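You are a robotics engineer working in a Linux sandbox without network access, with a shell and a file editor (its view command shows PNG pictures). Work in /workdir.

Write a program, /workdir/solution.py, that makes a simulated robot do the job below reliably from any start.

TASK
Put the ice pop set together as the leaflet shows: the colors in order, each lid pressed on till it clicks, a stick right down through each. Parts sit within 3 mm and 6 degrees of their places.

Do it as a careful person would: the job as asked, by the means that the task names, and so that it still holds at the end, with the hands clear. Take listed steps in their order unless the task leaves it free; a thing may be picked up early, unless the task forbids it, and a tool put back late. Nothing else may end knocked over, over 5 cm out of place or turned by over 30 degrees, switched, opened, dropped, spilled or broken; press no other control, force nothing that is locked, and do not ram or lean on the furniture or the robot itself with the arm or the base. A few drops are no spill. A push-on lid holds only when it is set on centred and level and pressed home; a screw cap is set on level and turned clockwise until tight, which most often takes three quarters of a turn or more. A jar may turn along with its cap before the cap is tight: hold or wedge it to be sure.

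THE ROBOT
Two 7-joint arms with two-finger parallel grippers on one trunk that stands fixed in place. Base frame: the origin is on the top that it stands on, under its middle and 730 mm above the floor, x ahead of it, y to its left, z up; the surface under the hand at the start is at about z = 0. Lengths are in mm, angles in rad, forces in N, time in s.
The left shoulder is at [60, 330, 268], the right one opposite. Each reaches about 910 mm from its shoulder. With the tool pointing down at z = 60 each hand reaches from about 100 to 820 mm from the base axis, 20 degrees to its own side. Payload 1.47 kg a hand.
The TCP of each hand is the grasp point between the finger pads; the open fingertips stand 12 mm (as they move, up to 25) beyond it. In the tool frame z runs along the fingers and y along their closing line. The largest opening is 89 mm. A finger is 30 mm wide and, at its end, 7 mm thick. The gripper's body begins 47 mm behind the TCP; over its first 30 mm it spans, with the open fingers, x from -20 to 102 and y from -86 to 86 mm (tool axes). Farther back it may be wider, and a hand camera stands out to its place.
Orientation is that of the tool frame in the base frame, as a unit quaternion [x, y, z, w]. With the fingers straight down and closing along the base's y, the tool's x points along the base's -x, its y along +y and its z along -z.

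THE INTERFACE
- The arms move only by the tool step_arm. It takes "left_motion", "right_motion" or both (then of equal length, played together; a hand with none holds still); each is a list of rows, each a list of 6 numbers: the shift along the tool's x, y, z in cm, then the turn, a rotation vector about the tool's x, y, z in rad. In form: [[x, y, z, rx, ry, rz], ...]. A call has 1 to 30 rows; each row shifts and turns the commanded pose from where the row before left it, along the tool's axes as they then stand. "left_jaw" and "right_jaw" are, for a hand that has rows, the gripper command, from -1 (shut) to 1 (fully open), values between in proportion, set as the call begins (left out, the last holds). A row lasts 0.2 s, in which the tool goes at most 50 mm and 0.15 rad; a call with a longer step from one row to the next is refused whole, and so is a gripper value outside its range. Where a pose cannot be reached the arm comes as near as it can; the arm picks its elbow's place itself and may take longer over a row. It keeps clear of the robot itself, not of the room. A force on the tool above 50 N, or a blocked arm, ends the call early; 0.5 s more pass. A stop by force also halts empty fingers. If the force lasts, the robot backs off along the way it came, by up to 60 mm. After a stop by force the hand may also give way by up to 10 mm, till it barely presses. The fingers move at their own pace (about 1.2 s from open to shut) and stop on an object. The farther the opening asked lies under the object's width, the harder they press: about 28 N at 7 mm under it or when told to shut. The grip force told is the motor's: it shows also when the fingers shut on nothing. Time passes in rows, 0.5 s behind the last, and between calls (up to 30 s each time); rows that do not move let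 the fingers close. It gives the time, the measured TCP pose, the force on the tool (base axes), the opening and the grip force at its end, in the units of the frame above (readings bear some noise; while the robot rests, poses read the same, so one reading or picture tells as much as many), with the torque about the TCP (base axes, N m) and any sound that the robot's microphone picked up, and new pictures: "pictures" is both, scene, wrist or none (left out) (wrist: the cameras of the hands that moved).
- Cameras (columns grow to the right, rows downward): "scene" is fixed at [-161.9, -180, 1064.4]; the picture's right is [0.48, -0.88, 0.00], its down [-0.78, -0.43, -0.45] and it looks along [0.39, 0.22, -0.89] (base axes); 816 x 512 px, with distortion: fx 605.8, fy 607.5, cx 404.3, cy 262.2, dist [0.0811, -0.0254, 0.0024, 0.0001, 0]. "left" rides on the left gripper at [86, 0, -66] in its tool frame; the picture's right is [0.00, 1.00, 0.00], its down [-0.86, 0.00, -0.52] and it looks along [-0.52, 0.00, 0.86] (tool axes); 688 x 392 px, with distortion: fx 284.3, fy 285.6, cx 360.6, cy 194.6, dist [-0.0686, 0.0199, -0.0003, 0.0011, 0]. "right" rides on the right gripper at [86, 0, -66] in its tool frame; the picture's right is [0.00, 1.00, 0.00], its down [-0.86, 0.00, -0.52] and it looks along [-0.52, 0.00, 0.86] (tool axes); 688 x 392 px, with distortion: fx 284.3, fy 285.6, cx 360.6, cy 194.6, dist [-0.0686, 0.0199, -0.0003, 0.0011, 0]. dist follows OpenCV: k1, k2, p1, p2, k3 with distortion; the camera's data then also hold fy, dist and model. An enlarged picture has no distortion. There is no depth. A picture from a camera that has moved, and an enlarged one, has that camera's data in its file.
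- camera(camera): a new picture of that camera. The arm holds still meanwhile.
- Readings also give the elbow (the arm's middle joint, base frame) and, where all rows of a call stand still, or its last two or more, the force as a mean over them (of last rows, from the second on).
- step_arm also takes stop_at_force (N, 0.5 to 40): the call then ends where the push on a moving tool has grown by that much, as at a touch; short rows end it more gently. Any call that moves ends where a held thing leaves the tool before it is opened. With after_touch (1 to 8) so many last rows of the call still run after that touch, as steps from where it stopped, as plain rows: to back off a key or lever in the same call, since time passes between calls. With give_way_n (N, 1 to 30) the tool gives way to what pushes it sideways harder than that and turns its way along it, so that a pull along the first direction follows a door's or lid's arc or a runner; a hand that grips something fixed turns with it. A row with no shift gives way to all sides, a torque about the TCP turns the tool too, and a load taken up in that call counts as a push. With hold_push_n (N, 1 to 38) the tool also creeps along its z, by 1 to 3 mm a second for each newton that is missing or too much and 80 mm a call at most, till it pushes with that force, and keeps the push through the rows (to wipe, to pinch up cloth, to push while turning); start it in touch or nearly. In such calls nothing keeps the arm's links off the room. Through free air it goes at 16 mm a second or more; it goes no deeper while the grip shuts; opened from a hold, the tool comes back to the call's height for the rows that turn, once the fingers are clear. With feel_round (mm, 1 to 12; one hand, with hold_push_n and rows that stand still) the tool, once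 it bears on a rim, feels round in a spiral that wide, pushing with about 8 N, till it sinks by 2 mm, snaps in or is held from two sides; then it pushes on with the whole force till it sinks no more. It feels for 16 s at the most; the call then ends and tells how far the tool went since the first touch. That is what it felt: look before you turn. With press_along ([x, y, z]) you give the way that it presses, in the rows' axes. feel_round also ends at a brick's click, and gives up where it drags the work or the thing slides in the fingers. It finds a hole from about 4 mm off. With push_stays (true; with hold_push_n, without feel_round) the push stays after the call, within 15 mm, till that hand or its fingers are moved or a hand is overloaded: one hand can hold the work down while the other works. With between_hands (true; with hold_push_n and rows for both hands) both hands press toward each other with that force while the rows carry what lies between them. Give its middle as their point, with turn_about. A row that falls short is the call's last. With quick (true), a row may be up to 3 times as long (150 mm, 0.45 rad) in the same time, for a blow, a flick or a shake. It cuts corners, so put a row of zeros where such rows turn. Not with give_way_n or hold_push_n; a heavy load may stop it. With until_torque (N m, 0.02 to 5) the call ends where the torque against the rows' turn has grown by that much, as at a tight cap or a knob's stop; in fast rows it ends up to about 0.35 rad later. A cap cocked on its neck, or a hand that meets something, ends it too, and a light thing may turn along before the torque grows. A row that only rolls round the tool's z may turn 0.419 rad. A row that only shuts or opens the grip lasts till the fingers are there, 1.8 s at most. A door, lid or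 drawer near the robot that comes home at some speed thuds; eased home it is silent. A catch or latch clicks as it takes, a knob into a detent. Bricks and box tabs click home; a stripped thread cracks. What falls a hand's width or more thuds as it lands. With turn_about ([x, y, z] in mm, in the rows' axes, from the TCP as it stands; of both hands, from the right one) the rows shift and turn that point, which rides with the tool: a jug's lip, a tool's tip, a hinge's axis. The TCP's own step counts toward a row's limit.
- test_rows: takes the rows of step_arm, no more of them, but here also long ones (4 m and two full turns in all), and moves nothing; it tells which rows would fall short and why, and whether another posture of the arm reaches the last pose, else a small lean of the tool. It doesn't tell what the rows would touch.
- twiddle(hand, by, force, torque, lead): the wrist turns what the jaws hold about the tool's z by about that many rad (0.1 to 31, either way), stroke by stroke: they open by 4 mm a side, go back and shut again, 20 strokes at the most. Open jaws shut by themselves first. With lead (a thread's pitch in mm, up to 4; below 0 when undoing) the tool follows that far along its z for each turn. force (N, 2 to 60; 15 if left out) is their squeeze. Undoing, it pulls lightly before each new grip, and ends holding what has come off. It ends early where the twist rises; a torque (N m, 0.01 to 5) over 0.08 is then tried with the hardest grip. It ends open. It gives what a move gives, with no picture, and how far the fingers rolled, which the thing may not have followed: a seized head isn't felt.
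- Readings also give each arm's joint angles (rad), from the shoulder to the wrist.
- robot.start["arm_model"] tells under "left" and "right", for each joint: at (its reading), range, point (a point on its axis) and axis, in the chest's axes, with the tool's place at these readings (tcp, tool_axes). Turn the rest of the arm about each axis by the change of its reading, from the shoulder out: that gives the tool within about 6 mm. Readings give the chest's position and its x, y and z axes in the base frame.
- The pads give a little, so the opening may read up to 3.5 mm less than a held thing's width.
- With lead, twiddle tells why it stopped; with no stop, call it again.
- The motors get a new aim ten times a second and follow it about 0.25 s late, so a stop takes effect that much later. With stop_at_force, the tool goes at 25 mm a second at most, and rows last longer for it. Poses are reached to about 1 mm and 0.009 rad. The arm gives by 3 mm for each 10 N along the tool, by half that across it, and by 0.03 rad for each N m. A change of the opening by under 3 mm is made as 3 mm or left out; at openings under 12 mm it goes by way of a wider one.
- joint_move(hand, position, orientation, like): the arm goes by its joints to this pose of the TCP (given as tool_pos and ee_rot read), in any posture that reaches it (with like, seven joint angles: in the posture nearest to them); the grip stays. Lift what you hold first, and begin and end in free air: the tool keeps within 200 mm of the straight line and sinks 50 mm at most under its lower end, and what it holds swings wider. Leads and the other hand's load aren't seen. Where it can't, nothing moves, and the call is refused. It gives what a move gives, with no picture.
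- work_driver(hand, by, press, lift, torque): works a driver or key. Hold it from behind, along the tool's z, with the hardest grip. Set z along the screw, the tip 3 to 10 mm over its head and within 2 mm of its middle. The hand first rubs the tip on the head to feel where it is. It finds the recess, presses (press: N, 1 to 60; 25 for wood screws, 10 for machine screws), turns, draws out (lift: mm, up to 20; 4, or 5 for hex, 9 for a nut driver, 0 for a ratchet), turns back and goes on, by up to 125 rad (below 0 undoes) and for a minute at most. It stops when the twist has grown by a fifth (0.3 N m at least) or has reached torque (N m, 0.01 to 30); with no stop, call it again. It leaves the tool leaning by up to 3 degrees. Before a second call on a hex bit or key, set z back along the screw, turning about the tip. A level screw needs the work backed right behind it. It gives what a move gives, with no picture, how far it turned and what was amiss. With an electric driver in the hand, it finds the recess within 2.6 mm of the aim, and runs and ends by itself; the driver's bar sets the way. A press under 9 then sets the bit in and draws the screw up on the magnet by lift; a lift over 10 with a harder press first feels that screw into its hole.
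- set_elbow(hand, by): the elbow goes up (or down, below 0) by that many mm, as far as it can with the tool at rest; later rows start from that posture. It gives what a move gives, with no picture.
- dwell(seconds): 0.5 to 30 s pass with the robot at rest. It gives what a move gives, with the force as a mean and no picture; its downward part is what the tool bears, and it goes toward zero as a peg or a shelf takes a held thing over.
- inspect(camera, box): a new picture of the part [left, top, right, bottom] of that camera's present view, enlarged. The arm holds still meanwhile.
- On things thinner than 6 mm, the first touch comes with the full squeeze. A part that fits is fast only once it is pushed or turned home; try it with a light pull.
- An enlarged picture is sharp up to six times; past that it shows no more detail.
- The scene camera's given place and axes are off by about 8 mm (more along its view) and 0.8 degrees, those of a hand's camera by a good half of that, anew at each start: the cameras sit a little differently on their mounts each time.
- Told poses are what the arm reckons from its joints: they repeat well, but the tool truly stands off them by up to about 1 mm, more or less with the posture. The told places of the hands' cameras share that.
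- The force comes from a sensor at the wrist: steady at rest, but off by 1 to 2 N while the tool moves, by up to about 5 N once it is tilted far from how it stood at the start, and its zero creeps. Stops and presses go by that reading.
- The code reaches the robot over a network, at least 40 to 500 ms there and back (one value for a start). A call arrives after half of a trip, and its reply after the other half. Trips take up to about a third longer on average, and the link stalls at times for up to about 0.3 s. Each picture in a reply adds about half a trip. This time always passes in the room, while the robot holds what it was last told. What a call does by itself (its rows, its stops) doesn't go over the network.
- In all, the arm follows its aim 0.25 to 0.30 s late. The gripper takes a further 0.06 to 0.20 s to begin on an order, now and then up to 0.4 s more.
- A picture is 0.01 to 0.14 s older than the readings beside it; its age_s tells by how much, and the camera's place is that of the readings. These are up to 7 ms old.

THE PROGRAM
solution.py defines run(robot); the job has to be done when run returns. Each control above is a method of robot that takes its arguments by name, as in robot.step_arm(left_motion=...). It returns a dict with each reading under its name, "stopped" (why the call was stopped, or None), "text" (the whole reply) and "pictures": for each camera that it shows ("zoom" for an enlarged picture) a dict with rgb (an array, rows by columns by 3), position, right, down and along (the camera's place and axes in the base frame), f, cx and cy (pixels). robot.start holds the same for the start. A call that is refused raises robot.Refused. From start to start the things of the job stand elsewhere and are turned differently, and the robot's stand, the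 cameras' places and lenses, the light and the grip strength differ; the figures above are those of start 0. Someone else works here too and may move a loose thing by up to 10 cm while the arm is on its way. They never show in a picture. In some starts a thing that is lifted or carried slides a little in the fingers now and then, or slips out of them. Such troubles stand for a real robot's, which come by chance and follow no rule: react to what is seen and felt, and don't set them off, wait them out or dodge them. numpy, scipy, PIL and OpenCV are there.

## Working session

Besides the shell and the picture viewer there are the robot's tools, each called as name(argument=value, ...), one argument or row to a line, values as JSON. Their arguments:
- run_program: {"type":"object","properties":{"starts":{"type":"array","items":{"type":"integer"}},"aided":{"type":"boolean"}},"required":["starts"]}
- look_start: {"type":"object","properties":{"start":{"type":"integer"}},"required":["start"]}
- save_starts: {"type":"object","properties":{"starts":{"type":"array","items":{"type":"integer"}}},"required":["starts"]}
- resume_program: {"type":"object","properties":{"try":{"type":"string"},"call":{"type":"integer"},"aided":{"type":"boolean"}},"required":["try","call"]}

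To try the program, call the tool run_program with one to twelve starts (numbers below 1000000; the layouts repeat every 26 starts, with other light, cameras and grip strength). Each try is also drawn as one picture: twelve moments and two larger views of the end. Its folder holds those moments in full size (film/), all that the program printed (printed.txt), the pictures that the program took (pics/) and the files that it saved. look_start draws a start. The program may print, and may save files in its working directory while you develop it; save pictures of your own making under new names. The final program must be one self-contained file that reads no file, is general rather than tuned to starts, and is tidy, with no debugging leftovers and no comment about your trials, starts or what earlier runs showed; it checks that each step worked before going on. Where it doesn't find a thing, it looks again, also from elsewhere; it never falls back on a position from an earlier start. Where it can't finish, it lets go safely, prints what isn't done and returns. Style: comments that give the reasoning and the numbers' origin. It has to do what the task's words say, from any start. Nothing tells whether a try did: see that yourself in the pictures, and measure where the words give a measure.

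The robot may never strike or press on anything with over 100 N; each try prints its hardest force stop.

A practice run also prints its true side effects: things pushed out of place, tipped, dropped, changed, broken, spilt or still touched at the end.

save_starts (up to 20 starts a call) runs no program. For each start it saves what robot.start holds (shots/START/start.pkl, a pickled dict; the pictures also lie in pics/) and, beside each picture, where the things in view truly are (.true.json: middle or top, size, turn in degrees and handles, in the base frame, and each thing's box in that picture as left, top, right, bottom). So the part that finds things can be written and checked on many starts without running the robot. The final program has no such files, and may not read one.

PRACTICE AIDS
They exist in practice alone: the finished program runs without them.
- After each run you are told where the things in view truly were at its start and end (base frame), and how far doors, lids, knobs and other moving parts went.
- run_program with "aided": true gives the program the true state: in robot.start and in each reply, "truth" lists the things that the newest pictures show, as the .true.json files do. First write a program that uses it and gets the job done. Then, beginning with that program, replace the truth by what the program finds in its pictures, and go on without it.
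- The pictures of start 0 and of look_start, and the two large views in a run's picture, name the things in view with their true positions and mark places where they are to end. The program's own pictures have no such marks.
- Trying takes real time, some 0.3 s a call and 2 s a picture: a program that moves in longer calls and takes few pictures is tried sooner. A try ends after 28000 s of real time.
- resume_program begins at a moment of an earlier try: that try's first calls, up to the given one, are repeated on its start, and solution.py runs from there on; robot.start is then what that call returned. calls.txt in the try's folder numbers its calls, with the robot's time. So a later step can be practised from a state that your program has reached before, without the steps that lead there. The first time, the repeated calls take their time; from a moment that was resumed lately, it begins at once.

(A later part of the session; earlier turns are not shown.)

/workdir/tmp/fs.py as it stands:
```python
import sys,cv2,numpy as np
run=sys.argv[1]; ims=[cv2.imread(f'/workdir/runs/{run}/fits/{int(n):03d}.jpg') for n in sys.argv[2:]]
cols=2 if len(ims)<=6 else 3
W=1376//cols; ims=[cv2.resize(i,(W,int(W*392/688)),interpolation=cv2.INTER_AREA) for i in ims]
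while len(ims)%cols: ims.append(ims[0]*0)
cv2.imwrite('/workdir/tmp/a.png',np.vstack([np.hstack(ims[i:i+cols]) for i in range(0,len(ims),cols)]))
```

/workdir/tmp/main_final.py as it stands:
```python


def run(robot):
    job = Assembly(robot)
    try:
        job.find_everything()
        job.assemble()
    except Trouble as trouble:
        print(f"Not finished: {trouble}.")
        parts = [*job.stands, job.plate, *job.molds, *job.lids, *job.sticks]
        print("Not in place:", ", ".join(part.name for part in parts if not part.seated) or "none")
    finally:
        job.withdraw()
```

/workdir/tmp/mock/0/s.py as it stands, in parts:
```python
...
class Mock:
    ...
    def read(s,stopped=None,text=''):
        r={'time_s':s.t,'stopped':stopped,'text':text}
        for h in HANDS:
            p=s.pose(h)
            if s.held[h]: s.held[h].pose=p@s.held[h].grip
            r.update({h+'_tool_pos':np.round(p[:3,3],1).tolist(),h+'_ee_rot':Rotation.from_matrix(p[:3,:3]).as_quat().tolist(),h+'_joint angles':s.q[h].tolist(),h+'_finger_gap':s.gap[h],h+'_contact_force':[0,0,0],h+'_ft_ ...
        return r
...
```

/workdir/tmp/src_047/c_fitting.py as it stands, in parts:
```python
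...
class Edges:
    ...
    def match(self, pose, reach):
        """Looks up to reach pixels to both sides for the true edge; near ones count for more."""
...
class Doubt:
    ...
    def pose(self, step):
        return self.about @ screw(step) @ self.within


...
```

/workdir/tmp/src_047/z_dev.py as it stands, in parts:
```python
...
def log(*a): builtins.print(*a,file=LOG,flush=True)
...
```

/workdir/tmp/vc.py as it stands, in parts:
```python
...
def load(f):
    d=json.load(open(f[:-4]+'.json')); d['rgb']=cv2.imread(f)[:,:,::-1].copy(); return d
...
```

```bash
cd /workdir && python tmp/fs.py 048_start67 13 15 75 77; cp tmp/a.png tmp/b.png; grep -E "^(not )?identif|^fits" runs/048_start67/log.txt | head -44 | cut -c1-120 | grep -B1 -E "orange mold|block"; ls runs/048_start67/pics | grep png | head -24 | tr '\n' ' '; cat tmp/t_id.py | head -30
```

```text
fits 0.66 [446.7, -173.9, -0.0, 72.4, 0.0, -0.0] 0.20
identify stick block 0.64 0.20 [446.7, -173.9, -0.0, 72.4, 0.0, -0.0]
--
fits 0.47 [459.3, -103.8, 0.0, 0.0, 0.0, 0.0] 0.14
identify orange mold 0.46 0.14 [459.3, -103.8, 0.0, 0.0, 0.0, 0.0]
--
fits 0.69 [444.3, -173.4, 0.0, 73.5, -0.0, 0.0] 0.41
identify stick block 0.68 0.41 [444.3, -173.4, 0.0, 73.5, -0.0, 0.0]
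--
fits 0.43 [437.6, -216.8, 0.0, 0.0, 0.0, 0.0] 0.13
identify orange mold 0.42 0.13 [437.6, -216.8, 0.0, 0.0, 0.0, 0.0]
000_left.png 000_right.png 000_scene.png 002_left.png 005_right.png 012_left.png 016_left.png 019_left.png 023_left.png 033_right.png 037_right.png 041_right.png 045_right.png 049_zoom.png 052_zoom.png 056_zoom.png 060_zoom.png 070_zoom.png 074_zoom.png 077_zoom.png 081_zoom.png 086_zoom.png 092_zoom.png 099_zoom.png exec(open('tmp/dev.py').read()+open('src/z_dev.py').read().replace("open('log.txt','w')","sys.stdout"))
def rebuild(run):
    S=pickle.load(open(run+'/survey.pkl','rb'))
    class R: start=S['start']
    w=Survey(R); views=[]
    for a,m in zip(w.arms,S['mounts']): a.mount=m
    fs=sorted(f for f in glob.glob(run+'/pics/*.png') if f.endswith(('left.png','right.png')) and '/000_' not in f)
    for f,(n,h,rd) in zip(fs,S['keep']):
        w.readings.update(rd); arm=w.arms[h=='right']
        views.append(View(loadpic(f),arm.mount,arm.gap,robot=w.links(arm),arm=arm))
    return w,views,S
def draw_all(w,views,out='/workdir/tmp/a.png',cols=2,mask=True):
    ims=[]
    for v in views:
        im=np.clip(v.rgb*v.gray,0,255).astype(np.uint8)[:,:,::-1].copy()
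        for th in v.robot+w.known():
            cs=cv2.findContours(v.silhouette(th),cv2.RETR_EXTERNAL,cv2.CHAIN_APPROX_SIMPLE)[0]; cv2.drawContours(im,cs,-1,(255,100,0) if th.name=='robot' else (0,255,0),1)
        if mask: im[v.likeness('white')>.5,2]=255
        ims.append(im[::-1,::-1])
    sheet(ims,cols,out)
if __name__=='__main__':
  for run in sys.argv[1:]:
    w,views,S=rebuild(run); t=time.time()
    w.sides=find_table(views); print(run,[(round(np.degrees(np.arctan2(n[1],n[0]))),round(p),bool(s)) for n,p,s in w.sides])
    w.identify(views,w.things); print(time.time()-t)
    draw_all(w,views[:10],mask=False)
```

View /workdir/tmp/b.png

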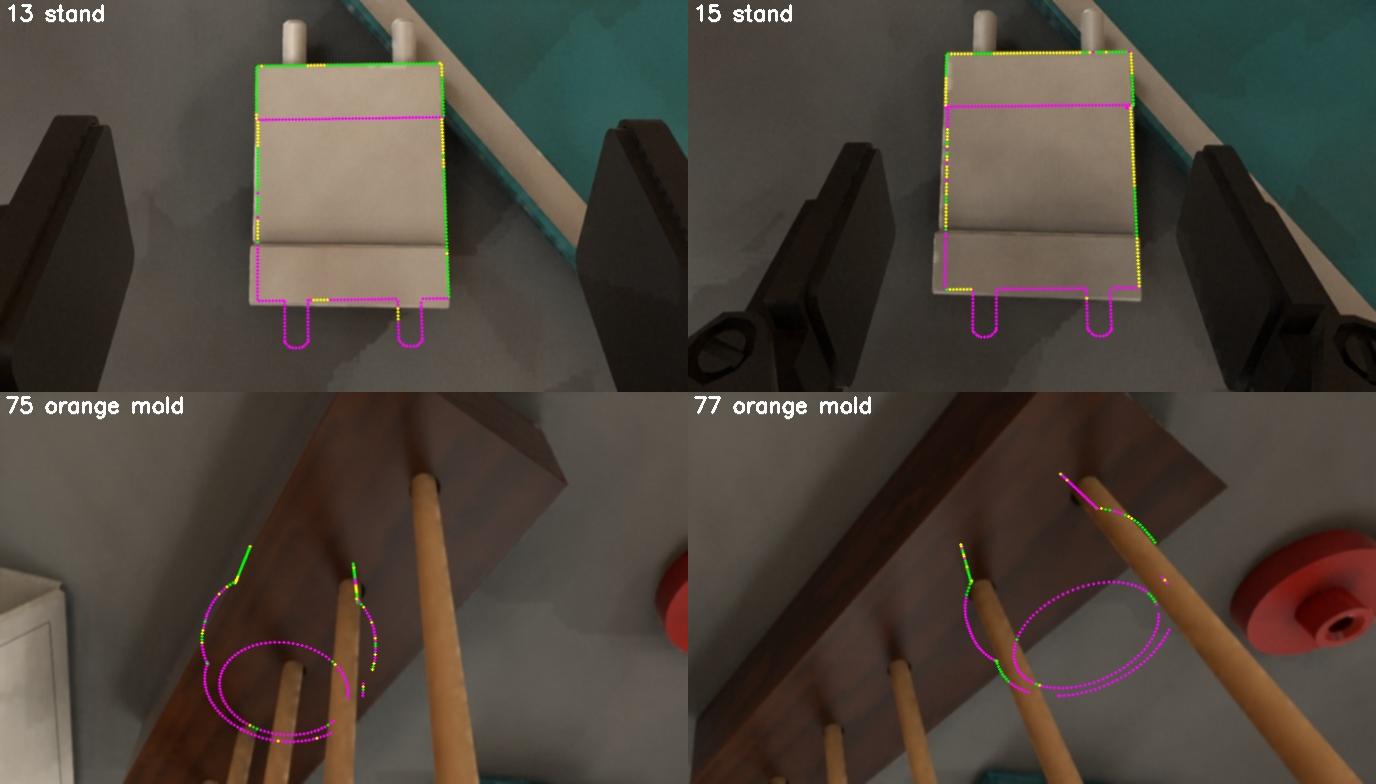

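```bash
cd /workdir && python - <<'EOF'
import pickle
L=pickle.load(open('tmp/layouts.pkl','rb')); print(type(L),len(L)); k=list(L)[0] if isinstance(L,dict) else 0; print(str(L[k])[:600])
L=pickle.load(open('tmp/lay.pkl','rb')); print(type(L),len(L)); k=list(L)[0] if isinstance(L,dict) else 0; print(str(L[k])[:600])
EOF
ls runs | wc -l; ls -d runs/*/pics | wc -l
```

```text
<class 'dict'> 1
{'things': [('tray', array([[ 1.04528463e-01,  9.94521895e-01,  0.00000000e+00,
         2.60000000e+02],
       [-9.94521895e-01,  1.04528463e-01, -0.00000000e+00,
         2.40000000e+01],
       [-0.00000000e+00,  0.00000000e+00,  1.00000000e+00,
         0.00000000e+00],
       [ 0.00000000e+00,  0.00000000e+00,  0.00000000e+00,
         1.00000000e+00]])), ('stand', array([[ -0.69465837,  -0.7193398 ,   0.        , 331.        ],
       [  0.7193398 ,  -0.69465837,   0.        , 374.        ],
       [  0.        ,   0.        ,   1.        ,   0.        ],
       [  0.        ,   0.     
<class 'dict'> 26
[{'name': 'drip tray', 'centre': [260.0, 24.0, 9.0], 'size': [320.0, 100.0, 18.0], 'yaw': -84.0, 'tilt': 0, 'foot_top_z': [0.0, 18.0]}, {'name': 'end stand', 'centre': [331.0, 374.0, 41.0], 'size': [20.0, 56.0, 82.0], 'yaw': 134.0, 'tilt': 0, 'foot_top_z': [0.0, 82.0]}, {'name': 'end stand', 'centre': [364.0, 298.0, 41.0], 'size': [20.0, 56.0, 82.0], 'yaw': 67.0, 'tilt': 0, 'foot_top_z': [0.0, 82.0], 'box': [697, -16, 732, 21]}, {'name': 'rack plate', 'centre': [405.0, 1.0, 5.0], 'size': [300.0, 56.0, 10.0], 'yaw': -95.0, 'tilt': 0, 'foot_top_z': [0.0, 10.0], 'box': [304, -16, 589, 73]}, {'nam
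121
53
```

```bash
cd /workdir && cat > tmp/idstat.py <<'EOF'
import pickle,glob,re,numpy as np,collections
L=pickle.load(open('tmp/lay.pkl','rb')); S=collections.defaultdict(list)
for d in sorted(glob.glob('runs/0[3-9]*')):
    try: T=open(d+'/log.txt').read().split('\n')
    except: continue
    n=int(d.split('start')[1]); lay=L.get(n%26); cal=0
    for l in T:
        if l.startswith('calibrate'): cal+=1
        if 'survey' in l and l.startswith('CHECK'): break
        m=re.match(r'identify (.*) (\S+) (\S+) \[(.*)\]',l)
        if m and cal>=2 and m.group(1) not in('leaflet','stick block'):
            nm=m.group(1); p=np.array(eval(m.group(4))[:2]); key={'tray':'drip tray','stand':'end stand','rack plate':'rack plate'}.get(nm) or nm.split()[0]+(' pop mold' if 'mold' in nm else ' mold lid')
            c=[np.linalg.norm(p-t['centre'][:2]) for t in lay if t['name']==key]
            S[nm.split()[-1]].append((float(m.group(2)),float(m.group(3)),round(min(c)) if c else -1,d[5:],nm))
        elif m and cal>=2: S[m.group(1)].append((float(m.group(2)),float(m.group(3)),-1,d[5:],''))
for k,v in S.items():
    print(k,len(v),'score pct',np.percentile([x[0] for x in v],[0,2,10,50]).round(2),'share',np.percentile([x[1] for x in v],[0,2,10,50]).round(2))
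    print('   ',sorted(v,key=lambda x:x[0]+x[1])[:6]); print('   far',[x for x in v if x[2]>12][:6])
EOF
python tmp/idstat.py
```

```text
leaflet 71 score pct [0.54 0.55 0.64 0.72] share [0.4  0.42 0.47 0.56]
    [(0.54, 0.4, -1, '035_start21', ''), (0.57, 0.5, -1, '045_start48', ''), (0.66, 0.41, -1, '045_start42', ''), (0.54, 0.57, -1, '035_start20', ''), (0.69, 0.43, -1, '040_start40', ''), (0.65, 0.48, -1, '039_start28', '')]
   far []
tray 71 score pct [0.73 0.75 0.8  0.83] share [0.45 0.46 0.52 0.72]
    [(0.8, 0.45, 1, '048_start67', 'tray'), (0.8, 0.46, 3, '040_start39', 'tray'), (0.76, 0.51, 1, '047_start55', 'tray'), (0.81, 0.47, 2, '045_start48', 'tray'), (0.81, 0.48, 3, '030_start13', 'tray'), (0.83, 0.49, 1, '036_start22', 'tray')]
   far []
stick block 71 score pct [0.48 0.64 0.66 0.72] share [0.31 0.36 0.48 0.61]
    [(0.48, 0.44, -1, '047_start58', ''), (0.68, 0.31, -1, '040_start39', ''), (0.66, 0.37, -1, '045_start48', ''), (0.71, 0.36, -1, '047_start55', ''), (0.68, 0.41, -1, '048_start67', ''), (0.71, 0.44, -1, '047_start60', '')]
   far []
plate 71 score pct [0.49 0.63 0.68 0.76] share [0.45 0.51 0.64 0.82]
    [(0.7, 0.45, 2, '048_start67', 'rack plate'), (0.64, 0.55, 1, '036_start19', 'rack plate'), (0.65, 0.55, 1, '037_start19', 'rack plate'), (0.74, 0.49, 1, '040_start39', 'rack plate'), (0.65, 0.61, 1, '035_start19', 'rack plate'), (0.63, 0.65, 2, '033_start10', 'rack plate')]
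   far []
mold 355 score pct [0.42 0.51 0.66 0.77] share [0.13 0.38 0.46 0.63]
    [(0.42, 0.13, 757, '048_start67', 'orange mold'), (0.46, 0.39, 2, '040_start40', 'orange mold'), (0.62, 0.29, 3, '033_start15', 'orange mold'), (0.49, 0.44, 3, '035_start22', 'yellow mold'), (0.51, 0.44, 3, '048_start68', 'red mold'), (0.49, 0.47, 3, '036_start22', 'yellow mold')]
   far [(0.42, 0.13, 757, '048_start67', 'orange mold')]
lid 355 score pct [0.63 0.68 0.74 0.83] share [0.25 0.4  0.48 0.69]
    [(0.67, 0.26, 2, '040_start39', 'yellow lid'), (0.7, 0.25, -1, '040_start39', 'green lid'), (0.63, 0.41, 3, '040_start39', 'red lid'), (0.75, 0.35, -1, '047_start55', 'green lid'), (0.7, 0.41, 2, '045_start43', 'green lid'), (0.76, 0.36, -1, '036_start19', 'yellow lid')]
   far []
stand 142 score pct [0.33 0.37 0.45 0.73] share [0.36 0.37 0.48 0.64]
    [(0.41, 0.37, 4, '033_start10', 'stand'), (0.44, 0.37, 3, '040_start40', 'stand'), (0.39, 0.44, 4, '035_start20', 'stand'), (0.33, 0.5, 1, '045_start48', 'stand'), (0.34, 0.5, 2, '045_start48', 'stand'), (0.34, 0.53, 369, '045_start43', 'stand')]
   far [(0.49, 0.53, 367, '033_start17', 'stand'), (0.42, 0.61, 369, '035_start17', 'stand'), (0.39, 0.61, 257, '035_start18', 'stand'), (0.4, 0.61, 369, '037_start17', 'stand'), (0.53, 0.74, 427, '039_start29', 'stand'), (0.34, 0.53, 369, '045_start43', 'stand')]
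```

```bash
cd /workdir && cat > tmp/idstat2.py <<'EOF'
import pickle,glob,re,numpy as np,collections
out=[];N=0
for d in sorted(glob.glob('runs/03[5-9]*')+glob.glob('runs/04*')):
    try: T=open(d+'/log.txt').read().split('\n')
    except: continue
    on=False
    for i,l in enumerate(T):
        if 'survey' in l and l.startswith('CHECK'): on=True
        m=re.match(r'identify (.*) (\S+) (\S+) \[(.*)\]',l)
        if m and on:
            N+=1; s,h=float(m.group(2)),float(m.group(3))
            if s+h<0.95:
                nxt=[x[:60] for x in T[i+1:] if x.startswith(('measure '+m.group(1),'identify '+m.group(1)))][:2]
                print(d[5:],m.group(1),s,h,np.round(eval(m.group(4))).astype(int).tolist(),'|',[re.sub(r' pose.*','',x).replace(m.group(1),'') for x in nxt])
print(N)
EOF
python tmp/idstat2.py | cut -c1-210
```

```text
035_start19 yellow lid 0.61 0.2 [164, -67, 24, 180, 0, 180] | ['measure  share 0.29', 'measure  share 0.30']
035_start19 yellow lid 0.58 0.34 [164, -64, 24, 31, 40, 180] | ['identify  0.60 0.19 [163.7, -67.6, 24.0, -166.5, 0', 'measure  share 0.32']
035_start19 yellow lid 0.6 0.19 [164, -68, 24, -166, 0, -180] | ['measure  share 0.32', 'measure  share 0.36']
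035_start19 yellow lid 0.6 0.21 [167, -68, 24, -8, 40, 180] | ['measure  share 0.35', 'measure  share 0.36']
035_start19 yellow lid 0.6 0.21 [166, -67, 24, 8, 40, 180] | ['measure  share 0.27', 'measure  share 0.34']
035_start19 yellow lid 0.6 0.19 [164, -68, 24, 180, 0, 180] | ['measure  share 0.28', 'measure  share 0.28']
035_start19 yellow lid 0.58 0.3 [159, -66, 24, -166, 0, 180] | ['identify  0.60 0.20 [166.6, -67.0, 23.5, 7.0, 40.0', 'measure  share 0.31']
035_start19 yellow lid 0.6 0.2 [167, -67, 24, 7, 40, 180] | ['measure  share 0.31', 'measure  share 0.35']
035_start19 yellow lid 0.6 0.2 [167, -68, 24, -5, 40, 180] | ['measure  share 0.36', 'measure  share 0.36']
035_start19 yellow lid 0.61 0.21 [164, -68, 24, -180, 0, 180] | ['measure  share 0.31', 'measure  share 0.30']
035_start19 yellow lid 0.58 0.33 [163, -66, 24, -4, 40, 180] | ['identify  0.60 0.21 [166.5, -67.1, 23.5, 7.2, 40.0']
035_start19 yellow lid 0.6 0.21 [166, -67, 24, 7, 40, 180] | []
040_start36 stick 0.44 0.27 [122, 487, 3, -180, 90, 0] | ['measure  share 0.44', 'measure  share 0.44']
045_start43 stand 0.42 0.36 [234, 213, 36, -70, 20, 40] | ['identify  0.66 0.88 [222.6, 178.3, 11.2, 58.8, 85.6, 18', 'measure  share 0.89']
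045_start44 stick 0.34 0.0 [452, -153, 2, -135, 16, 0] | ['identify  0.67 0.82 [415.6, -196.3, 15.9, 20.6, 1.8, -2']
045_start48 stick 0.56 0.31 [356, -459, 3, -180, 90, 0] | ['identify  0.84 0.41 [327.9, -462.9, 3.0, 179.7, 90.0, 0', 'measure  share 0.50']
045_start48 stick 0.58 0.21 [337, -459, 3, -180, 90, 0] | ['identify  0.84 0.44 [313.0, -462.8, 3.0, 179.6, 90.0, 0', 'measure  share 0.50']
045_start48 stick 0.59 0.27 [180, -458, 3, 180, 90, 0] | ['identify  0.75 0.50 [84.9, -461.9, 3.0, -0.3, 90.0, 0.0']
048_start67 orange mold 0.42 0.25 [459, -160, 80, -180, 0, -180] | ['identify  0.53 0.10 [455.5, -196.6, 13.1, 76.7, 8']
048_start67 orange mold 0.53 0.1 [456, -197, 13, 77, 82, 0] | []
258
```

```bash
cd /workdir && sed -n '/slipped/,/CHECKPOINT/p' runs/048_start67/log.txt | grep -E "camera|inspect" | head -8; ls runs/048_start67/pics | grep png | sed -n 24,40p | tr '\n' ' '
```

```text
   #114 camera right 
   #118 camera right 
   #121 camera right 
   #130 inspect left [307, 95, 479, 193]
   #133 inspect left [249, 104, 451, 219]
   #136 inspect left [251, 77, 422, 174]
   #140 inspect left [273, 45, 485, 165]
099_zoom.png 102_zoom.png 112_zoom.png 116_zoom.png 121_zoom.png 138_right.png 142_right.png 146_right.png 156_zoom.png 159_zoom.png 163_zoom.png 167_zoom.png 173_zoom.png 178_zoom.png 185_left.png 188_left.png 191_left.png 
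```

```bash
cd /workdir && ls && wc -l src/*.py && cat final.sh build.sh && ls tmp | head -100
```

```text
build.sh
final.sh
lib0.py
pics
probe.py
runs
shots
solution.py
src
start0
tmp
   335 src/a_geometry.py
   224 src/b_vision.py
   183 src/c_fitting.py
   141 src/d_finding.py
   238 src/e_arms.py
   251 src/f_robot.py
   275 src/g_survey.py
   283 src/h_planning.py
   354 src/i_handling.py
   151 src/k_job.py
    75 src/z_dev.py
  2510 total
#!/bin/bash
cd /workdir
python - <<'PY'
import ast,glob,re
src=''.join(open(f).read() for f in sorted(glob.glob('src/[a-y]_*.py')))+open('tmp/main_final.py').read()
lines=src.split('\n'); drop=set()
for n in ast.walk(ast.parse(src)):
    if isinstance(n,ast.Expr) and isinstance(n.value,ast.Call) and getattr(n.value.func,'id','') in('note','keep','keep_case','checkpoint'):
        drop|=set(range(n.lineno-1,n.end_lineno))
out='\n'.join(l for k,l in enumerate(lines) if k not in drop)
ast.parse(out); open('solution.py','w').write(out)
PY
python -m pyflakes solution.py; wc -l solution.py
#!/bin/bash
cd /workdir; cat src/[a-y]_*.py src/z_dev.py $1 > solution.py; python -m pyflakes solution.py 2>/dev/null; python -c "import ast;ast.parse(open('solution.py').read())"; wc -l solution.py
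a.png
a1.png
b.png
b_all.py
b_held.py
b_held.sh
b_rest.py
b_slide.py
b_slide_show.py
b_white.py
b_white2.py
b_white3.py
br.sh
cal0.py
cal1.py
callno.py
dev.py
drops.py
e1.py
e10.py
e11.py
e12.py
e2.py
e3.py
e4.py
e5.py
e6.py
e7.py
e8.py
e9.py
ed.py
fing.py
fs.py
h1.pkl
h2.pkl
idstat.py
idstat2.py
l0.png
l1.png
lay.pkl
lay.py
layouts.pkl
leaf.py
lg.sh
lids.py
lids2.py
lids3.py
m0.npy
m0.png
m1.png
m2.png
main_drop.py
main_final.py
main_full.py
main_p.py
main_r.py
main_survey.py
main_x.py
mc.py
mem.py
mk.py
mock
mock.py
mont.py
o1
o1.txt
o2
o2.txt
off.py
p_uni.py
pole.py
pr.py
pr2.py
probes.py
prof.py
res.sh
seg.sh
shares.py
sheet.py
simplan.py
slide.py
slides.py
slides2.py
sm.py
src_033
src_035
src_038
src_040
src_045
src_047
src_ctx5
t1.py
t10.py
t10b.py
t11.py
t19.py
t19b.py
t19c.py
t22.py
t32.py
```

```bash
cd /workdir && cat src/a_geometry.py src/b_vision.py
```

```text
"""Puts the ice pop set together: stands, rack plate, molds, lids, sticks, as on the leaflet.

Everything is found by fitting models of the parts to the hand cameras' pictures. The two arms
disagree by a millimetre or more, so the hand that carries a part also measures its seat.
Lengths are in mm, angles in degrees (joint angles in rad), poses are 4 x 4 matrices.
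"""
import collections
import contextlib
import copy
import functools
import itertools

import cv2
import numpy as np
from scipy import ndimage
from scipy.sparse.csgraph import dijkstra
from scipy.spatial.transform import Rotation

HANDS = ("left", "right")
UP = np.array([0.0, 0.0, 1.0])


class Trouble(Exception):
    """A step did not work; the message says which."""


class Blocked(Trouble):
    """An arm did not get where it was sent."""


class Refusal(Blocked):
    """The robot would not take a call; nothing has moved."""


class Misfit(Trouble):
    """A part, still in the hand, did not go home."""


class Missing(Trouble):
    """A thing is not where it was last seen."""

    def __init__(self, thing, how="is not where it was"):
        super().__init__(f"the {thing.name} {how}")
        self.thing = thing


class Dropped(Missing):
    """A part has left the hand."""


# ---------------------------------------------------------------------------------------------
# Frames
# ---------------------------------------------------------------------------------------------

def frame(at=(0, 0, 0), yaw=0.0, pitch=0.0, roll=0.0):
    pose = np.eye(4)
    pose[:3, :3] = Rotation.from_euler("ZYX", [yaw, pitch, roll], degrees=True).as_matrix()
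    pose[:3, 3] = at
    return pose


def screw(step):
    """The pose of six numbers: a shift and a rotation vector."""
    pose = np.eye(4)
    pose[:3, :3] = Rotation.from_rotvec(step[3:], degrees=True).as_matrix()
    pose[:3, 3] = step[:3]
    return pose


def inverse(pose):
    return np.linalg.inv(pose)


def carry(pose, points):
    return np.asarray(points, float) @ pose[:3, :3].T + pose[:3, 3]


def shifted(pose, by):
    return frame(by) @ pose


def yaw_of(pose):
    """Where the pose heads. Its y tells that, for y stays level when a part tips over."""
    return np.degrees(np.arctan2(-pose[0, 1], pose[1, 1]))


def lean_of(pose):
    """The angle between the pose's z and straight up."""
    return np.degrees(np.arccos(np.clip(pose[2, 2], -1, 1)))


def distance(a, b):
    return np.linalg.norm(a[:3, 3] - b[:3, 3])


def angle_between(a, b):
    return np.degrees(Rotation.from_matrix(a[:3, :3].T @ b[:3, :3]).magnitude())


def wrapped(angle, period=360.0):
    return (angle + period / 2) % period - period / 2


def unit(vectors):
    return vectors / np.maximum(np.linalg.norm(vectors, axis=-1, keepdims=True), 1e-9)


def grid(*axes):
    return np.array(list(itertools.product(*axes)), float)


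def tool_down(at, yaw=0.0, tilt=0.0):
    """Fingers down. At yaw 0 the camera is on the -x side; at tilt 31 it looks straight down."""
    return frame(at, yaw, 180.0 + tilt)


# ---------------------------------------------------------------------------------------------
# Shapes: unions of convex pieces, for outlines in pictures and for clearance
# ---------------------------------------------------------------------------------------------

class Piece:
    """A convex piece: its corners, and what encloses it: a box of these half sizes, grown
    sideways by radius and then to all sides by padding."""

    def __init__(self, corners, middle, half, radius=0.0, padding=0.0):
        self.corners = np.array(corners, float)
        self.middle = np.array(middle, float)
        self.size = np.array([*half, radius, padding], float)


def box(x, y, z):
    spans = np.array([x, y, z], float)
    return Piece(grid(*spans), spans.mean(1), abs(np.diff(spans))[:, 0] / 2)


def ring(radius, z, centre=(0, 0), count=40):
    turn = np.arange(count) * 2 * np.pi / count
    return np.c_[centre[0] + radius * np.cos(turn), centre[1] + radius * np.sin(turn),
                 np.full(count, float(z))]


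def lathe(*profile, centre=(0, 0)):
    """A turned piece from a convex profile of (radius, z)."""
    radii, heights = np.array(profile, float).T
    return Piece(np.vstack([ring(r, z, centre) for r, z in profile]),
                 (*centre, (heights.min() + heights.max()) / 2),
                 (0, 0, np.ptp(heights) / 2), radii.max())


def outline(x, y, z):
    """A level rectangle, counter-clockwise from above."""
    return np.array([[x[0], y[0], z], [x[1], y[0], z], [x[1], y[1], z], [x[0], y[1], z]], float)


class Shape:
    """pieces make the silhouette; marks are (paint, loop): level loops of edges inside it,
    with that paint to their left as seen from above; holes are loops that one sees through.
    The paint "any" stands for a change of colour either way."""

    def __init__(self, pieces, marks=(), holes=(), period=0.0, silhouette="own", blind=None, lit=None,
                 solid=None):
        self.pieces, self.marks, self.holes = pieces, marks, holes
        self.solid = solid or pieces    # what is in the way, where that is less than the pieces
        self.period = period            # it looks the same after this turn; 0 if it is round
        self.silhouette = silhouette    # the paint within the silhouette; None if it is of no use
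        self.blind = blind              # tells which edge points cannot be trusted
        self.lit = lit                  # the part of it that shows its paint even in the shade
        self.corners = np.vstack([piece.corners for piece in pieces])
        self.low, self.high = self.corners.min(0), self.corners.max(0)
        self.middle = (self.low + self.high) / 2
        self.radius = np.linalg.norm(self.corners - self.middle, axis=1).max()

    def bottom(self, pose):
        return carry(pose, self.corners)[:, 2].min()

    def top(self, pose):
        return carry(pose, self.corners)[:, 2].max()

    def lying(self, lean):
        """Its pose on the table, with its middle over the origin, when it leans so toward +x."""
        pose = frame(pitch=lean)
        return shifted(pose, -np.r_[carry(pose, self.middle)[:2], self.bottom(pose)])


class Thing:
    """A part or a piece of the room."""

    def __init__(self, name, shape, paint=None, pose=None):
        self.name, self.shape, self.paint, self.pose = name, shape, paint, pose
        self.grip = None        # its pose in the tool while a hand holds it
        self.base = None        # the tray or block that it stands in
        self.offset = None      # its pose in that base, while the base is looked for
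        self.former = None      # its pose before it was picked up or missed
        self.seated = False

    def at(self, pose):
        return Thing(self.name, self.shape, self.paint, pose)

    @property
    def middle(self):
        return carry(self.pose, self.shape.middle)


def capsule(start, end, radius):
    """A thing with round ends between two points."""
    length = np.linalg.norm(np.subtract(end, start))
    ball = [(radius * np.cos(a), radius * np.sin(a)) for a in np.radians([0, 40, 75])]
    corners = [ring(r, z, count=10) for r, h in ball for z in (-h, length + h)]
    corners += [ring(radius, z, count=10) for z in np.arange(60, length, 60)]
    pose = frame(start)
    pose[:3, :3] = Rotation.align_vectors([np.subtract(end, start)], [UP])[0].as_matrix()
    piece = Piece(np.vstack(corners), (0, 0, length / 2), (0, 0, length / 2), padding=radius)
    return Thing("robot", Shape([piece]), pose=pose)


class Solids:
    """The prisms round the pieces of some things; tells how far points are from them."""

    def __init__(self, things):
        self.things = things
        pieces = [(thing.pose, piece) for thing in things for piece in thing.shape.solid]
        self.poses = np.array([pose for pose, _ in pieces]).reshape(-1, 4, 4)
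        self.middles = np.array([carry(pose, piece.middle) for pose, piece in pieces]).reshape(-1, 3)
        self.sizes = np.array([piece.size for _, piece in pieces]).reshape(-1, 5)
        halves = self.sizes[:, :3] + self.sizes[:, 3:4] * (1, 1, 0) + self.sizes[:, 4:]
        self.extents = (abs(self.poses[:, :3, :3]) @ halves[..., None])[..., 0]

    def distance(self, points, within=60.0):
        """Distances beyond within are told as within; inside a prism they are below zero."""
        flat = points.reshape(-1, 3)
        nearest = np.full(len(flat), float(within))
        columns = np.ascontiguousarray(flat.T)
        lows, highs = self.middles - self.extents - within, self.middles + self.extents + within
        for k in np.flatnonzero((lows < flat.max(0)).all(1) & (highs > flat.min(0)).all(1)):
            near = np.flatnonzero(((columns > lows[k, :, None]) & (columns < highs[k, :, None])).all(0))
            x, y, z = (abs((flat[near] - self.middles[k]) @ self.poses[k, :3, :3]) - self.sizes[k, :3]).T
            side = (np.hypot(np.maximum(x, 0), np.maximum(y, 0))
                    + np.minimum(np.maximum(x, y), 0) - self.sizes[k, 3])
            gap = (np.hypot(np.maximum(side, 0), np.maximum(z, 0))
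                   + np.minimum(np.maximum(side, z), 0) - self.sizes[k, 4])
            nearest[near] = np.minimum(nearest[near], gap)
        return nearest.reshape(points.shape[:-1])

    def hide(self, points, eye, step=4.0, margin=1.5):
        """Whether the way from each point to the eye is blocked, or nearly so."""
        if not len(points):
            return np.zeros(0, bool)
        ways = eye - points
        lengths = np.linalg.norm(ways, axis=1)[:, None]
        along = np.minimum(np.arange(step + 1, lengths.max(), step), lengths - 20) / lengths
        return (self.distance(points[:, None] + along[..., None] * ways[:, None], margin + 2) < margin).any(1)


# The parts' sizes come from enlarged pictures of them, taken from several sides. Each has its
# origin in the middle of its underside. The tray's white strip is on its -y side, so along its
# +x the colours follow as the leaflet's view from above shows them.
COLOURS = ("red", "orange", "yellow", "green", "purple")
PITCH = 50.0                    # between the molds
SOCKET_X, PEG_Y = 138.0, 17.0   # the stands' places in the tray, their pegs' places on them
TRAY_FLOOR, SOCKET_TOP = 4.0, 18.0
STAND_TOP, PEG_TOP = 68.0, 82.0
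PLATE_TOP = 10.0
COLLAR_UNDERSIDE, COLLAR_TOP, MOLD_TOP = 62.0, 66.0, 80.0
LID_DECK, LID_TOP = 12.0, 24.0
STICK_LENGTH, STICK_PITCH = 135.0, 36.0
BLOCK_TOP, BLOCK_HOLE_FLOOR = 30.0, 5.0

STRIP = outline((-100, 100), (-45.5, -33.5), TRAY_FLOOR + 0.4)
STRIP_AND_LABELS = Shape([box((-160, 160), (-50, -33), (0, 12))])
SOCKETS = [box((x - 13.5, x + 13.5), (-31.5, 31.5), (TRAY_FLOOR, SOCKET_TOP)) for x in (-SOCKET_X, SOCKET_X)]
TRAY = Shape([box((-160, 160), (-50, 50), (0, 12))] + SOCKETS,
             marks=[("white", STRIP)], holes=[STRIP], period=360,
             solid=[box((-160, 160), (-50, 50), (0, TRAY_FLOOR))] + SOCKETS
             + [box((-160, 160), (side * 46, side * 50), (0, 12)) for side in (-1, 1)]
             + [box((side * 156, side * 160), (-50, 50), (0, 12)) for side in (-1, 1)],
             # The rim may hide the strip's outer edge, and white labels cover the wall beside it.
             blind=lambda p: (p[:, 1] < -43) & (p[:, 2] < 11) & ((p[:, 2] > 1) | (abs(p[:, 0]) > 96)))
STAND = Shape([box((-10, 10), (-28, 28), (0, 16)), box((-6, 6), (-28, 28), (16, STAND_TOP))]
              + [lathe((3.5, STAND_TOP), (3.5, 80.8), (2.3, PEG_TOP), centre=(0, y))
                 for y in (-PEG_Y, PEG_Y)],
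              # In the shade its white sides take the colour of whatever they face.
              marks=[("any", outline((-5.9, 5.9), (-27.9, 27.9), STAND_TOP)),
                     ("any", outline((-9.9, 9.9), (-27.9, 27.9), 16))]
              + [("any", ring(2.3, PEG_TOP, (0, y), 16)) for y in (-PEG_Y, PEG_Y)],
              period=180, silhouette="any", lit=Shape([box((-6, 6), (-28, 28), (STAND_TOP, STAND_TOP + 1))]))
PLATE_HOLES = ([ring(18.23, PLATE_TOP, (PITCH * i, 0))[::-1] for i in range(-2, 3)]
               + [ring(4.2, PLATE_TOP, (x, y), 16)[::-1]
                  for x in (-SOCKET_X, SOCKET_X) for y in (-PEG_Y, PEG_Y)])
PLATE = Shape([box((-150, 150), (-28, 28), (0, PLATE_TOP))],
              marks=[("white", loop) for loop in
                     PLATE_HOLES + [outline((-150, 150), (-28.1, 28.1), PLATE_TOP)]],
              holes=PLATE_HOLES[:5], period=180, silhouette=None)
MOLD = Shape([lathe((13.2, 0), (18.15, COLLAR_UNDERSIDE)),
              lathe((21.5, COLLAR_UNDERSIDE), (21.5, COLLAR_TOP)),
              lathe((18.5, COLLAR_TOP), (18.5, 79), (17.5, MOLD_TOP))],
             marks=[("light", ring(14.95, MOLD_TOP)[::-1])])
LID = Shape([lathe((22.15, 0), (22.15, LID_DECK)), lathe((8, LID_DECK), (8, LID_TOP))],
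            marks=[("light", ring(3.5, 22, count=20)[::-1])])
STICK = Shape([lathe((2.4, 0), (3, 0.6), (3, STICK_LENGTH - 0.6), (2.4, STICK_LENGTH))],
              silhouette="any")
BLOCK = Shape([box((-93, 93), (-30, 30), (0, BLOCK_TOP))], period=180)
# The leaflet lies on a wedge, 420 wide and 303 up its slope, which leans toward its frame's +x.
BOARD_LEAN = 30.0
BOARD = Shape([Piece([(x, y, z) for y in (-210, 210) for x, z in ((0, 0), (0, 303), (170, 98))],
                     (85, 0, 151.5), (85, 210, 151.5))], period=360, silhouette="any",
              lit=Shape([box((0, 1), (-210, 210), (0, 303))]))

# The leans at which a fallen part comes to rest on the table, as follows from its shape: a stand on
# its foot and top, a mold on its base and collar, a lid on its deck and chimney; or upside down.
FALLEN = {STAND: [94.4], PLATE: [], MOLD: [82.4, 180], LID: [140, 180], STICK: [90]}


def restated(shape, pose, reverse=False):
    """The same place, told so that a round part's y is level. A stick or the plate is the same
    end for end; it is told with its z upward, or with reverse the other way round."""
    if shape in (STICK, PLATE) and (lean_of(pose) > 90) != reverse:
        pose = pose @ frame(2 * shape.middle, roll=180)
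    if not shape.period and 3 < lean_of(pose) < 177:
        pose = frame(pose[:3, 3], np.degrees(np.arctan2(pose[1, 2], pose[0, 2])), lean_of(pose))
    return pose


def fingertip_reach(gap):
    """How far the fingertips stand beyond the TCP: they swing on links 55 mm long."""
    return np.sqrt(55.0 ** 2 - (gap / 2 - 9.0) ** 2) - 30.0


def finger_shape(gap):
    """Pads, their backs, knuckles and links, in the tool frame."""
    tip = fingertip_reach(gap)
    return Shape([box((-wide, wide), (side * (gap / 2 + inner), side * (gap / 2 + outer)),
                      (tip - start, tip - end))
                  for side in (-1, 1) for wide, inner, outer, start, end in
                  ((15, 0, 7, 40, 0), (10, 5, 12, 45, 14), (13, 0, 17, 58, 39),
                   (13, -4, 32, 75, 53))])


# ---------------------------------------------------------------------------------------------
# Pictures
# ---------------------------------------------------------------------------------------------

# Each paint's hue and how far it strays in light and shade, once the table is made gray.
HUES = {"red": (1, 9), "orange": (22, 8), "yellow": (46, 11), "green": (135, 22),
        "purple": (272, 25), "teal": (186, 18), "brown": (18, 14), "wood": (30, 12)}
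TOOL_TO_CAMERA = frame((86.5, 0, -67), 0, -31.1) @ frame(yaw=90)   # as the robot tells it


def smoothstep(values, low, high):
    return np.clip((values - low) / (high - low), 0, 1)


class View:
    """A picture with its camera. mount is the camera's true pose in its told one; gray is the
    table's colour, which a wide picture measures for itself."""

    def __init__(self, picture, mount, gap, gray=None, robot=(), arm=None):
        self.arm = arm
        self.robot = list(robot)        # the robot's own links as they stood, which may be in view
        self.told = np.eye(4)
        axes = np.column_stack([picture[name] for name in ("right", "down", "along")])
        self.told[:3, :3] = Rotation.from_matrix(axes).as_matrix()
        self.told[:3, 3] = picture["position"]
        self.focal = np.array([picture["f"], picture.get("fy", picture["f"])])
        self.centre = np.array([picture["cx"], picture["cy"]])
        self.lens = np.array(picture.get("dist", np.zeros(5)), float)
        self.height, self.width = picture["rgb"].shape[:2]
        self.remount(mount)
        self.mask_fingers(gap)
        rgb = cv2.GaussianBlur(picture["rgb"].astype(np.float32), (0, 0), 0.8)
        self.gray = self._table_colour(rgb) if gray is None else gray
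        self.rgb = rgb / self.gray.astype(np.float32)          # the table is now about (1, 1, 1)
        self.hue, self.saturation, self.value = cv2.split(cv2.cvtColor(self.rgb, cv2.COLOR_RGB2HSV))

    def remount(self, mount):
        self.pose = self.told @ mount
        self.eye = self.pose[:3, 3]

    def mask_fingers(self, gap):
        fingers = self.draw(finger_shape(gap), self.told @ inverse(TOOL_TO_CAMERA))
        self.clear = ~cv2.dilate(fingers, np.ones((3, 3)), iterations=int(self.focal[0] / 40)).astype(bool)

    def with_gap(self, gap):
        view = copy.copy(self)
        view.mask_fingers(gap)
        return view

    def from_tool(self, tool):
        """The same camera with the tool elsewhere, to tell what it would see from there."""
        view = copy.copy(self)
        view.told = tool @ TOOL_TO_CAMERA
        view.remount(np.eye(4))
        return view

    def sees(self, points, obstacles, step):
        pixels = self.project(points)
        seen = sample(self.clear.astype(np.uint8), pixels[None])[0] > 0
        seen[seen] = ~obstacles.hide(points[seen], self.eye, step)
        return seen

    def _table_colour(self, rgb):
        """The table is the commonest gray; the paper is twice as light, the fingers are black."""
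        pixels = rgb[self.clear][::7]
        top = pixels.max(1)
        grays = pixels[(np.ptp(pixels, axis=1) < 0.26 * top) & (top > 45) & (top < 165)]
        if len(grays) < 100:
            return np.full(3, 100.0)
        level = grays.mean(1)
        return np.median(grays[abs(level / np.percentile(level, 40) - 1) < 0.25], axis=0)

    def project(self, points):
        local = (points - self.eye) @ self.pose[:3, :3]
        x, y = np.moveaxis(local[..., :2] / np.maximum(local[..., 2:], 5.0), -1, 0)
        k1, k2, p1, p2 = self.lens[:4]
        r = np.minimum(x * x + y * y, 2.5)      # the lens formula holds within the picture only
        gain = 1 + r * (k1 + r * k2)
        bent = np.stack([x * gain + 2 * p1 * x * y * (r < 2.5) + p2 * (r + 2 * x * x) * (r < 2.5),
                         y * gain + p1 * (r + 2 * y * y) * (r < 2.5) + 2 * p2 * x * y * (r < 2.5)], -1)
        return bent * self.focal + self.centre

    def onto(self, pixels, z):
        """Where the pixels' rays meet the level z."""
        matrix = np.array([[self.focal[0], 0, self.centre[0]], [0, self.focal[1], self.centre[1]],
                           [0, 0, 1]])
        flat = cv2.undistortPoints(np.array(pixels, float).reshape(-1, 1, 2), matrix, self.lens)
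        rays = np.c_[flat[:, 0], np.ones(len(flat))] @ self.pose[:3, :3].T
        return self.eye + rays * ((z - self.eye[2]) / np.minimum(rays[:, 2], -1e-3))[:, None]

    def inside(self, pixels, margin=0):
        return ((pixels >= margin) & (pixels <= (self.width - 1 - margin,
                                                 self.height - 1 - margin))).all(-1)

    def scale_at(self, point):
        """Pixels to the mm at that point."""
        return self.focal[0] / max((point - self.eye) @ self.pose[:3, 2], 30.0)

    def draw(self, shape, pose, window=None):
        """The shape's silhouette as a mask of the picture, or of a (left, top, right, bottom)."""
        left, top, right, bottom = window or (0, 0, self.width, self.height)
        mask = np.zeros((bottom - top, right - left), np.uint8)
        loops = [(piece.corners, 1) for piece in shape.pieces] + [(h, 0) for h in shape.holes]
        for corners, paint in loops:
            pixels = self._in_front(carry(pose, corners))
            if len(pixels):
                hull = cv2.convexHull(np.rint((pixels - (left, top)) * 16).astype(np.int32))
                cv2.fillConvexPoly(mask, hull, paint, shift=4)
        return mask

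    def _in_front(self, points):
        """The pixels of those points that are in front of the camera."""
        return np.clip(self.project(points[(points - self.eye) @ self.pose[:3, 2] > 5]), -8000, 8000)

    def silhouette(self, thing):
        return self.draw(thing.shape, thing.pose)

    def window(self, thing, grow=0.0):
        """(left, top, right, bottom) round the thing within the picture; None if out of view."""
        pixels = self._in_front(carry(thing.pose, thing.shape.corners))
        if not len(pixels):
            return None
        margin = grow * np.ptp(pixels, axis=0).min() + 3
        low = np.maximum(pixels.min(0) - margin, 0).astype(int)
        high = np.minimum(pixels.max(0) + margin, (self.width, self.height)).astype(int)
        return (*low.tolist(), *high.tolist()) if (high - low > 4).all() else None

    def _hue_match(self, paint):
        hue, spread = HUES[paint]
        off = (180 - abs(abs(self.hue - hue) - 180)) / (1.2 * spread)
        return 1 / (1 + np.square(off * off))

    @functools.lru_cache(maxsize=2)
    def likeness(self, paint):
        """How much each pixel looks like that paint, from 0 to 1."""
        if paint in ("white", "paper"):
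            # White in shade is no lighter than the table in the light, so compare it with the table
            # close by. That includes sunlit patches, except for paper, which would pass for one.
            table = self.table_mask() if paint == "paper" else self.table_mask(lightest=1.7)
            table = table.astype(np.float32)
            nearby = ((cv2.GaussianBlur(table * self.value, (0, 0), 9) + 0.01)
                      / (cv2.GaussianBlur(table, (0, 0), 9) + 0.01))
            like = smoothstep(self.value / nearby, 1.12, 1.4) * smoothstep(-self.saturation, -0.3, -0.2)
        else:
            like = self._hue_match(paint) * smoothstep(self.value, 0.08, 0.16)
            if paint == "brown":
                like *= smoothstep(self.saturation, 0.2, 0.35) * smoothstep(-self.value, -1.15, -0.85)
            elif paint == "wood":       # paler than the orange parts, lighter than the block
                like *= (smoothstep(self.saturation, 0.15, 0.25) * smoothstep(-self.saturation, -0.72, -0.58)
                         * smoothstep(self.value, 0.8, 1.1))
            elif paint in COLOURS[:3]:
                like *= smoothstep(self.saturation, 0.35, 0.5)
            else:
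                like *= smoothstep(self.saturation, 0.2, 0.35)
        return like.astype(np.float32)

    @functools.lru_cache(maxsize=4)
    def slopes(self, paint, blur, coarse):
        """The height of steps in that paint, along the columns and along the rows. The likeness
        ignores shading, which suits a coarse search; the plain amount puts edges where they are."""
        if paint == "light":
            amount = self.value
        elif paint == "any":
            red, green, blue = cv2.split(self.rgb)
            level = (red + green + blue) / 3 + 0.2
            amount = cv2.merge([0.8 * np.log(level), (red - blue) / level,
                                (green - (red + blue) / 2) / level])
        elif paint == "white":
            amount = self.rgb.min(2)
        elif coarse:
            amount = self.likeness(paint)
        else:
            amount = self._hue_match(paint) * self.saturation * self.value
        amount = cv2.GaussianBlur(amount.astype(np.float32), (0, 0), blur)
        return np.dstack(np.gradient(amount, axis=(1, 0))) * np.float32(2.5 * np.hypot(blur, 1))

    def table_mask(self, lightest=1.22):
        """Large plain gray areas, up to that much lighter than the table mostly is."""
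        level = cv2.GaussianBlur(self.value, (0, 0), 1.2)
        slope = np.hypot(*np.gradient(np.log(level + 0.05)))
        plain = (self.saturation < 0.2) & (level > 0.45) & (slope < 0.025) & self.clear
        labels, count = ndimage.label(plain)
        ids = 1 + np.flatnonzero(np.bincount(labels.ravel(), minlength=count + 1)[1:] > 1500)
        if not len(ids):
            return np.zeros_like(plain)
        return np.isin(labels, ids[np.array(ndimage.median(level, labels, ids)) < lightest])


def find_table(views):
    """The gray table's four edges, from its wooden rim, as (outward normal, distance from the
    origin, whether it was seen). For an edge out of view, the distance is that of the farthest
    bit of table in view."""
    tops, rims = [], []
    for view in views:
        table = view.table_mask()
        wood = (abs(wrapped(view.hue - 30)) < 14) & (view.saturation > 0.3) & (view.value > 0.9)
        beside = cv2.dilate(table.astype(np.uint8), np.ones((11, 11))).astype(bool)
        first = wood & ~cv2.erode(wood.astype(np.uint8), np.ones((3, 3))).astype(bool)
        for found, mask, stride in ((tops, table, 23), (rims, first & beside & view.clear, 1)):
            pixels = np.argwhere(mask)[::stride, ::-1]
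            if len(pixels):
                points = view.onto(pixels, 0.0)
                found.append(points[np.linalg.norm(points - view.eye, axis=1) < 1100, :2])
    if not tops or not rims:
        return []
    tops, rims = np.vstack(tops), np.vstack(rims)

    def edge(angle):
        """The count of rim points on the best line with little table beyond it, and its place."""
        normal = np.array([np.cos(np.radians(angle)), np.sin(np.radians(angle))])
        most, bound = np.percentile(tops @ normal, [88, 98])
        counts, places = np.histogram(rims @ normal, np.arange(most, bound + 300, 4.0))
        counts = np.convolve(counts, [1, 2, 1], "same")
        return counts.max(), places[counts.argmax()], normal, bound

    square = max(np.arange(0, 90, 0.5),
                 key=lambda angle: sum(edge(angle + 90 * k)[0] ** 2 for k in range(4)))
    sides = []
    for angle in square + 90 * np.arange(4):
        count, place, normal, bound = edge(angle)
        sides.append((np.r_[normal, 0.0], place if count > 60 else bound, count > 60))
    return sides
```

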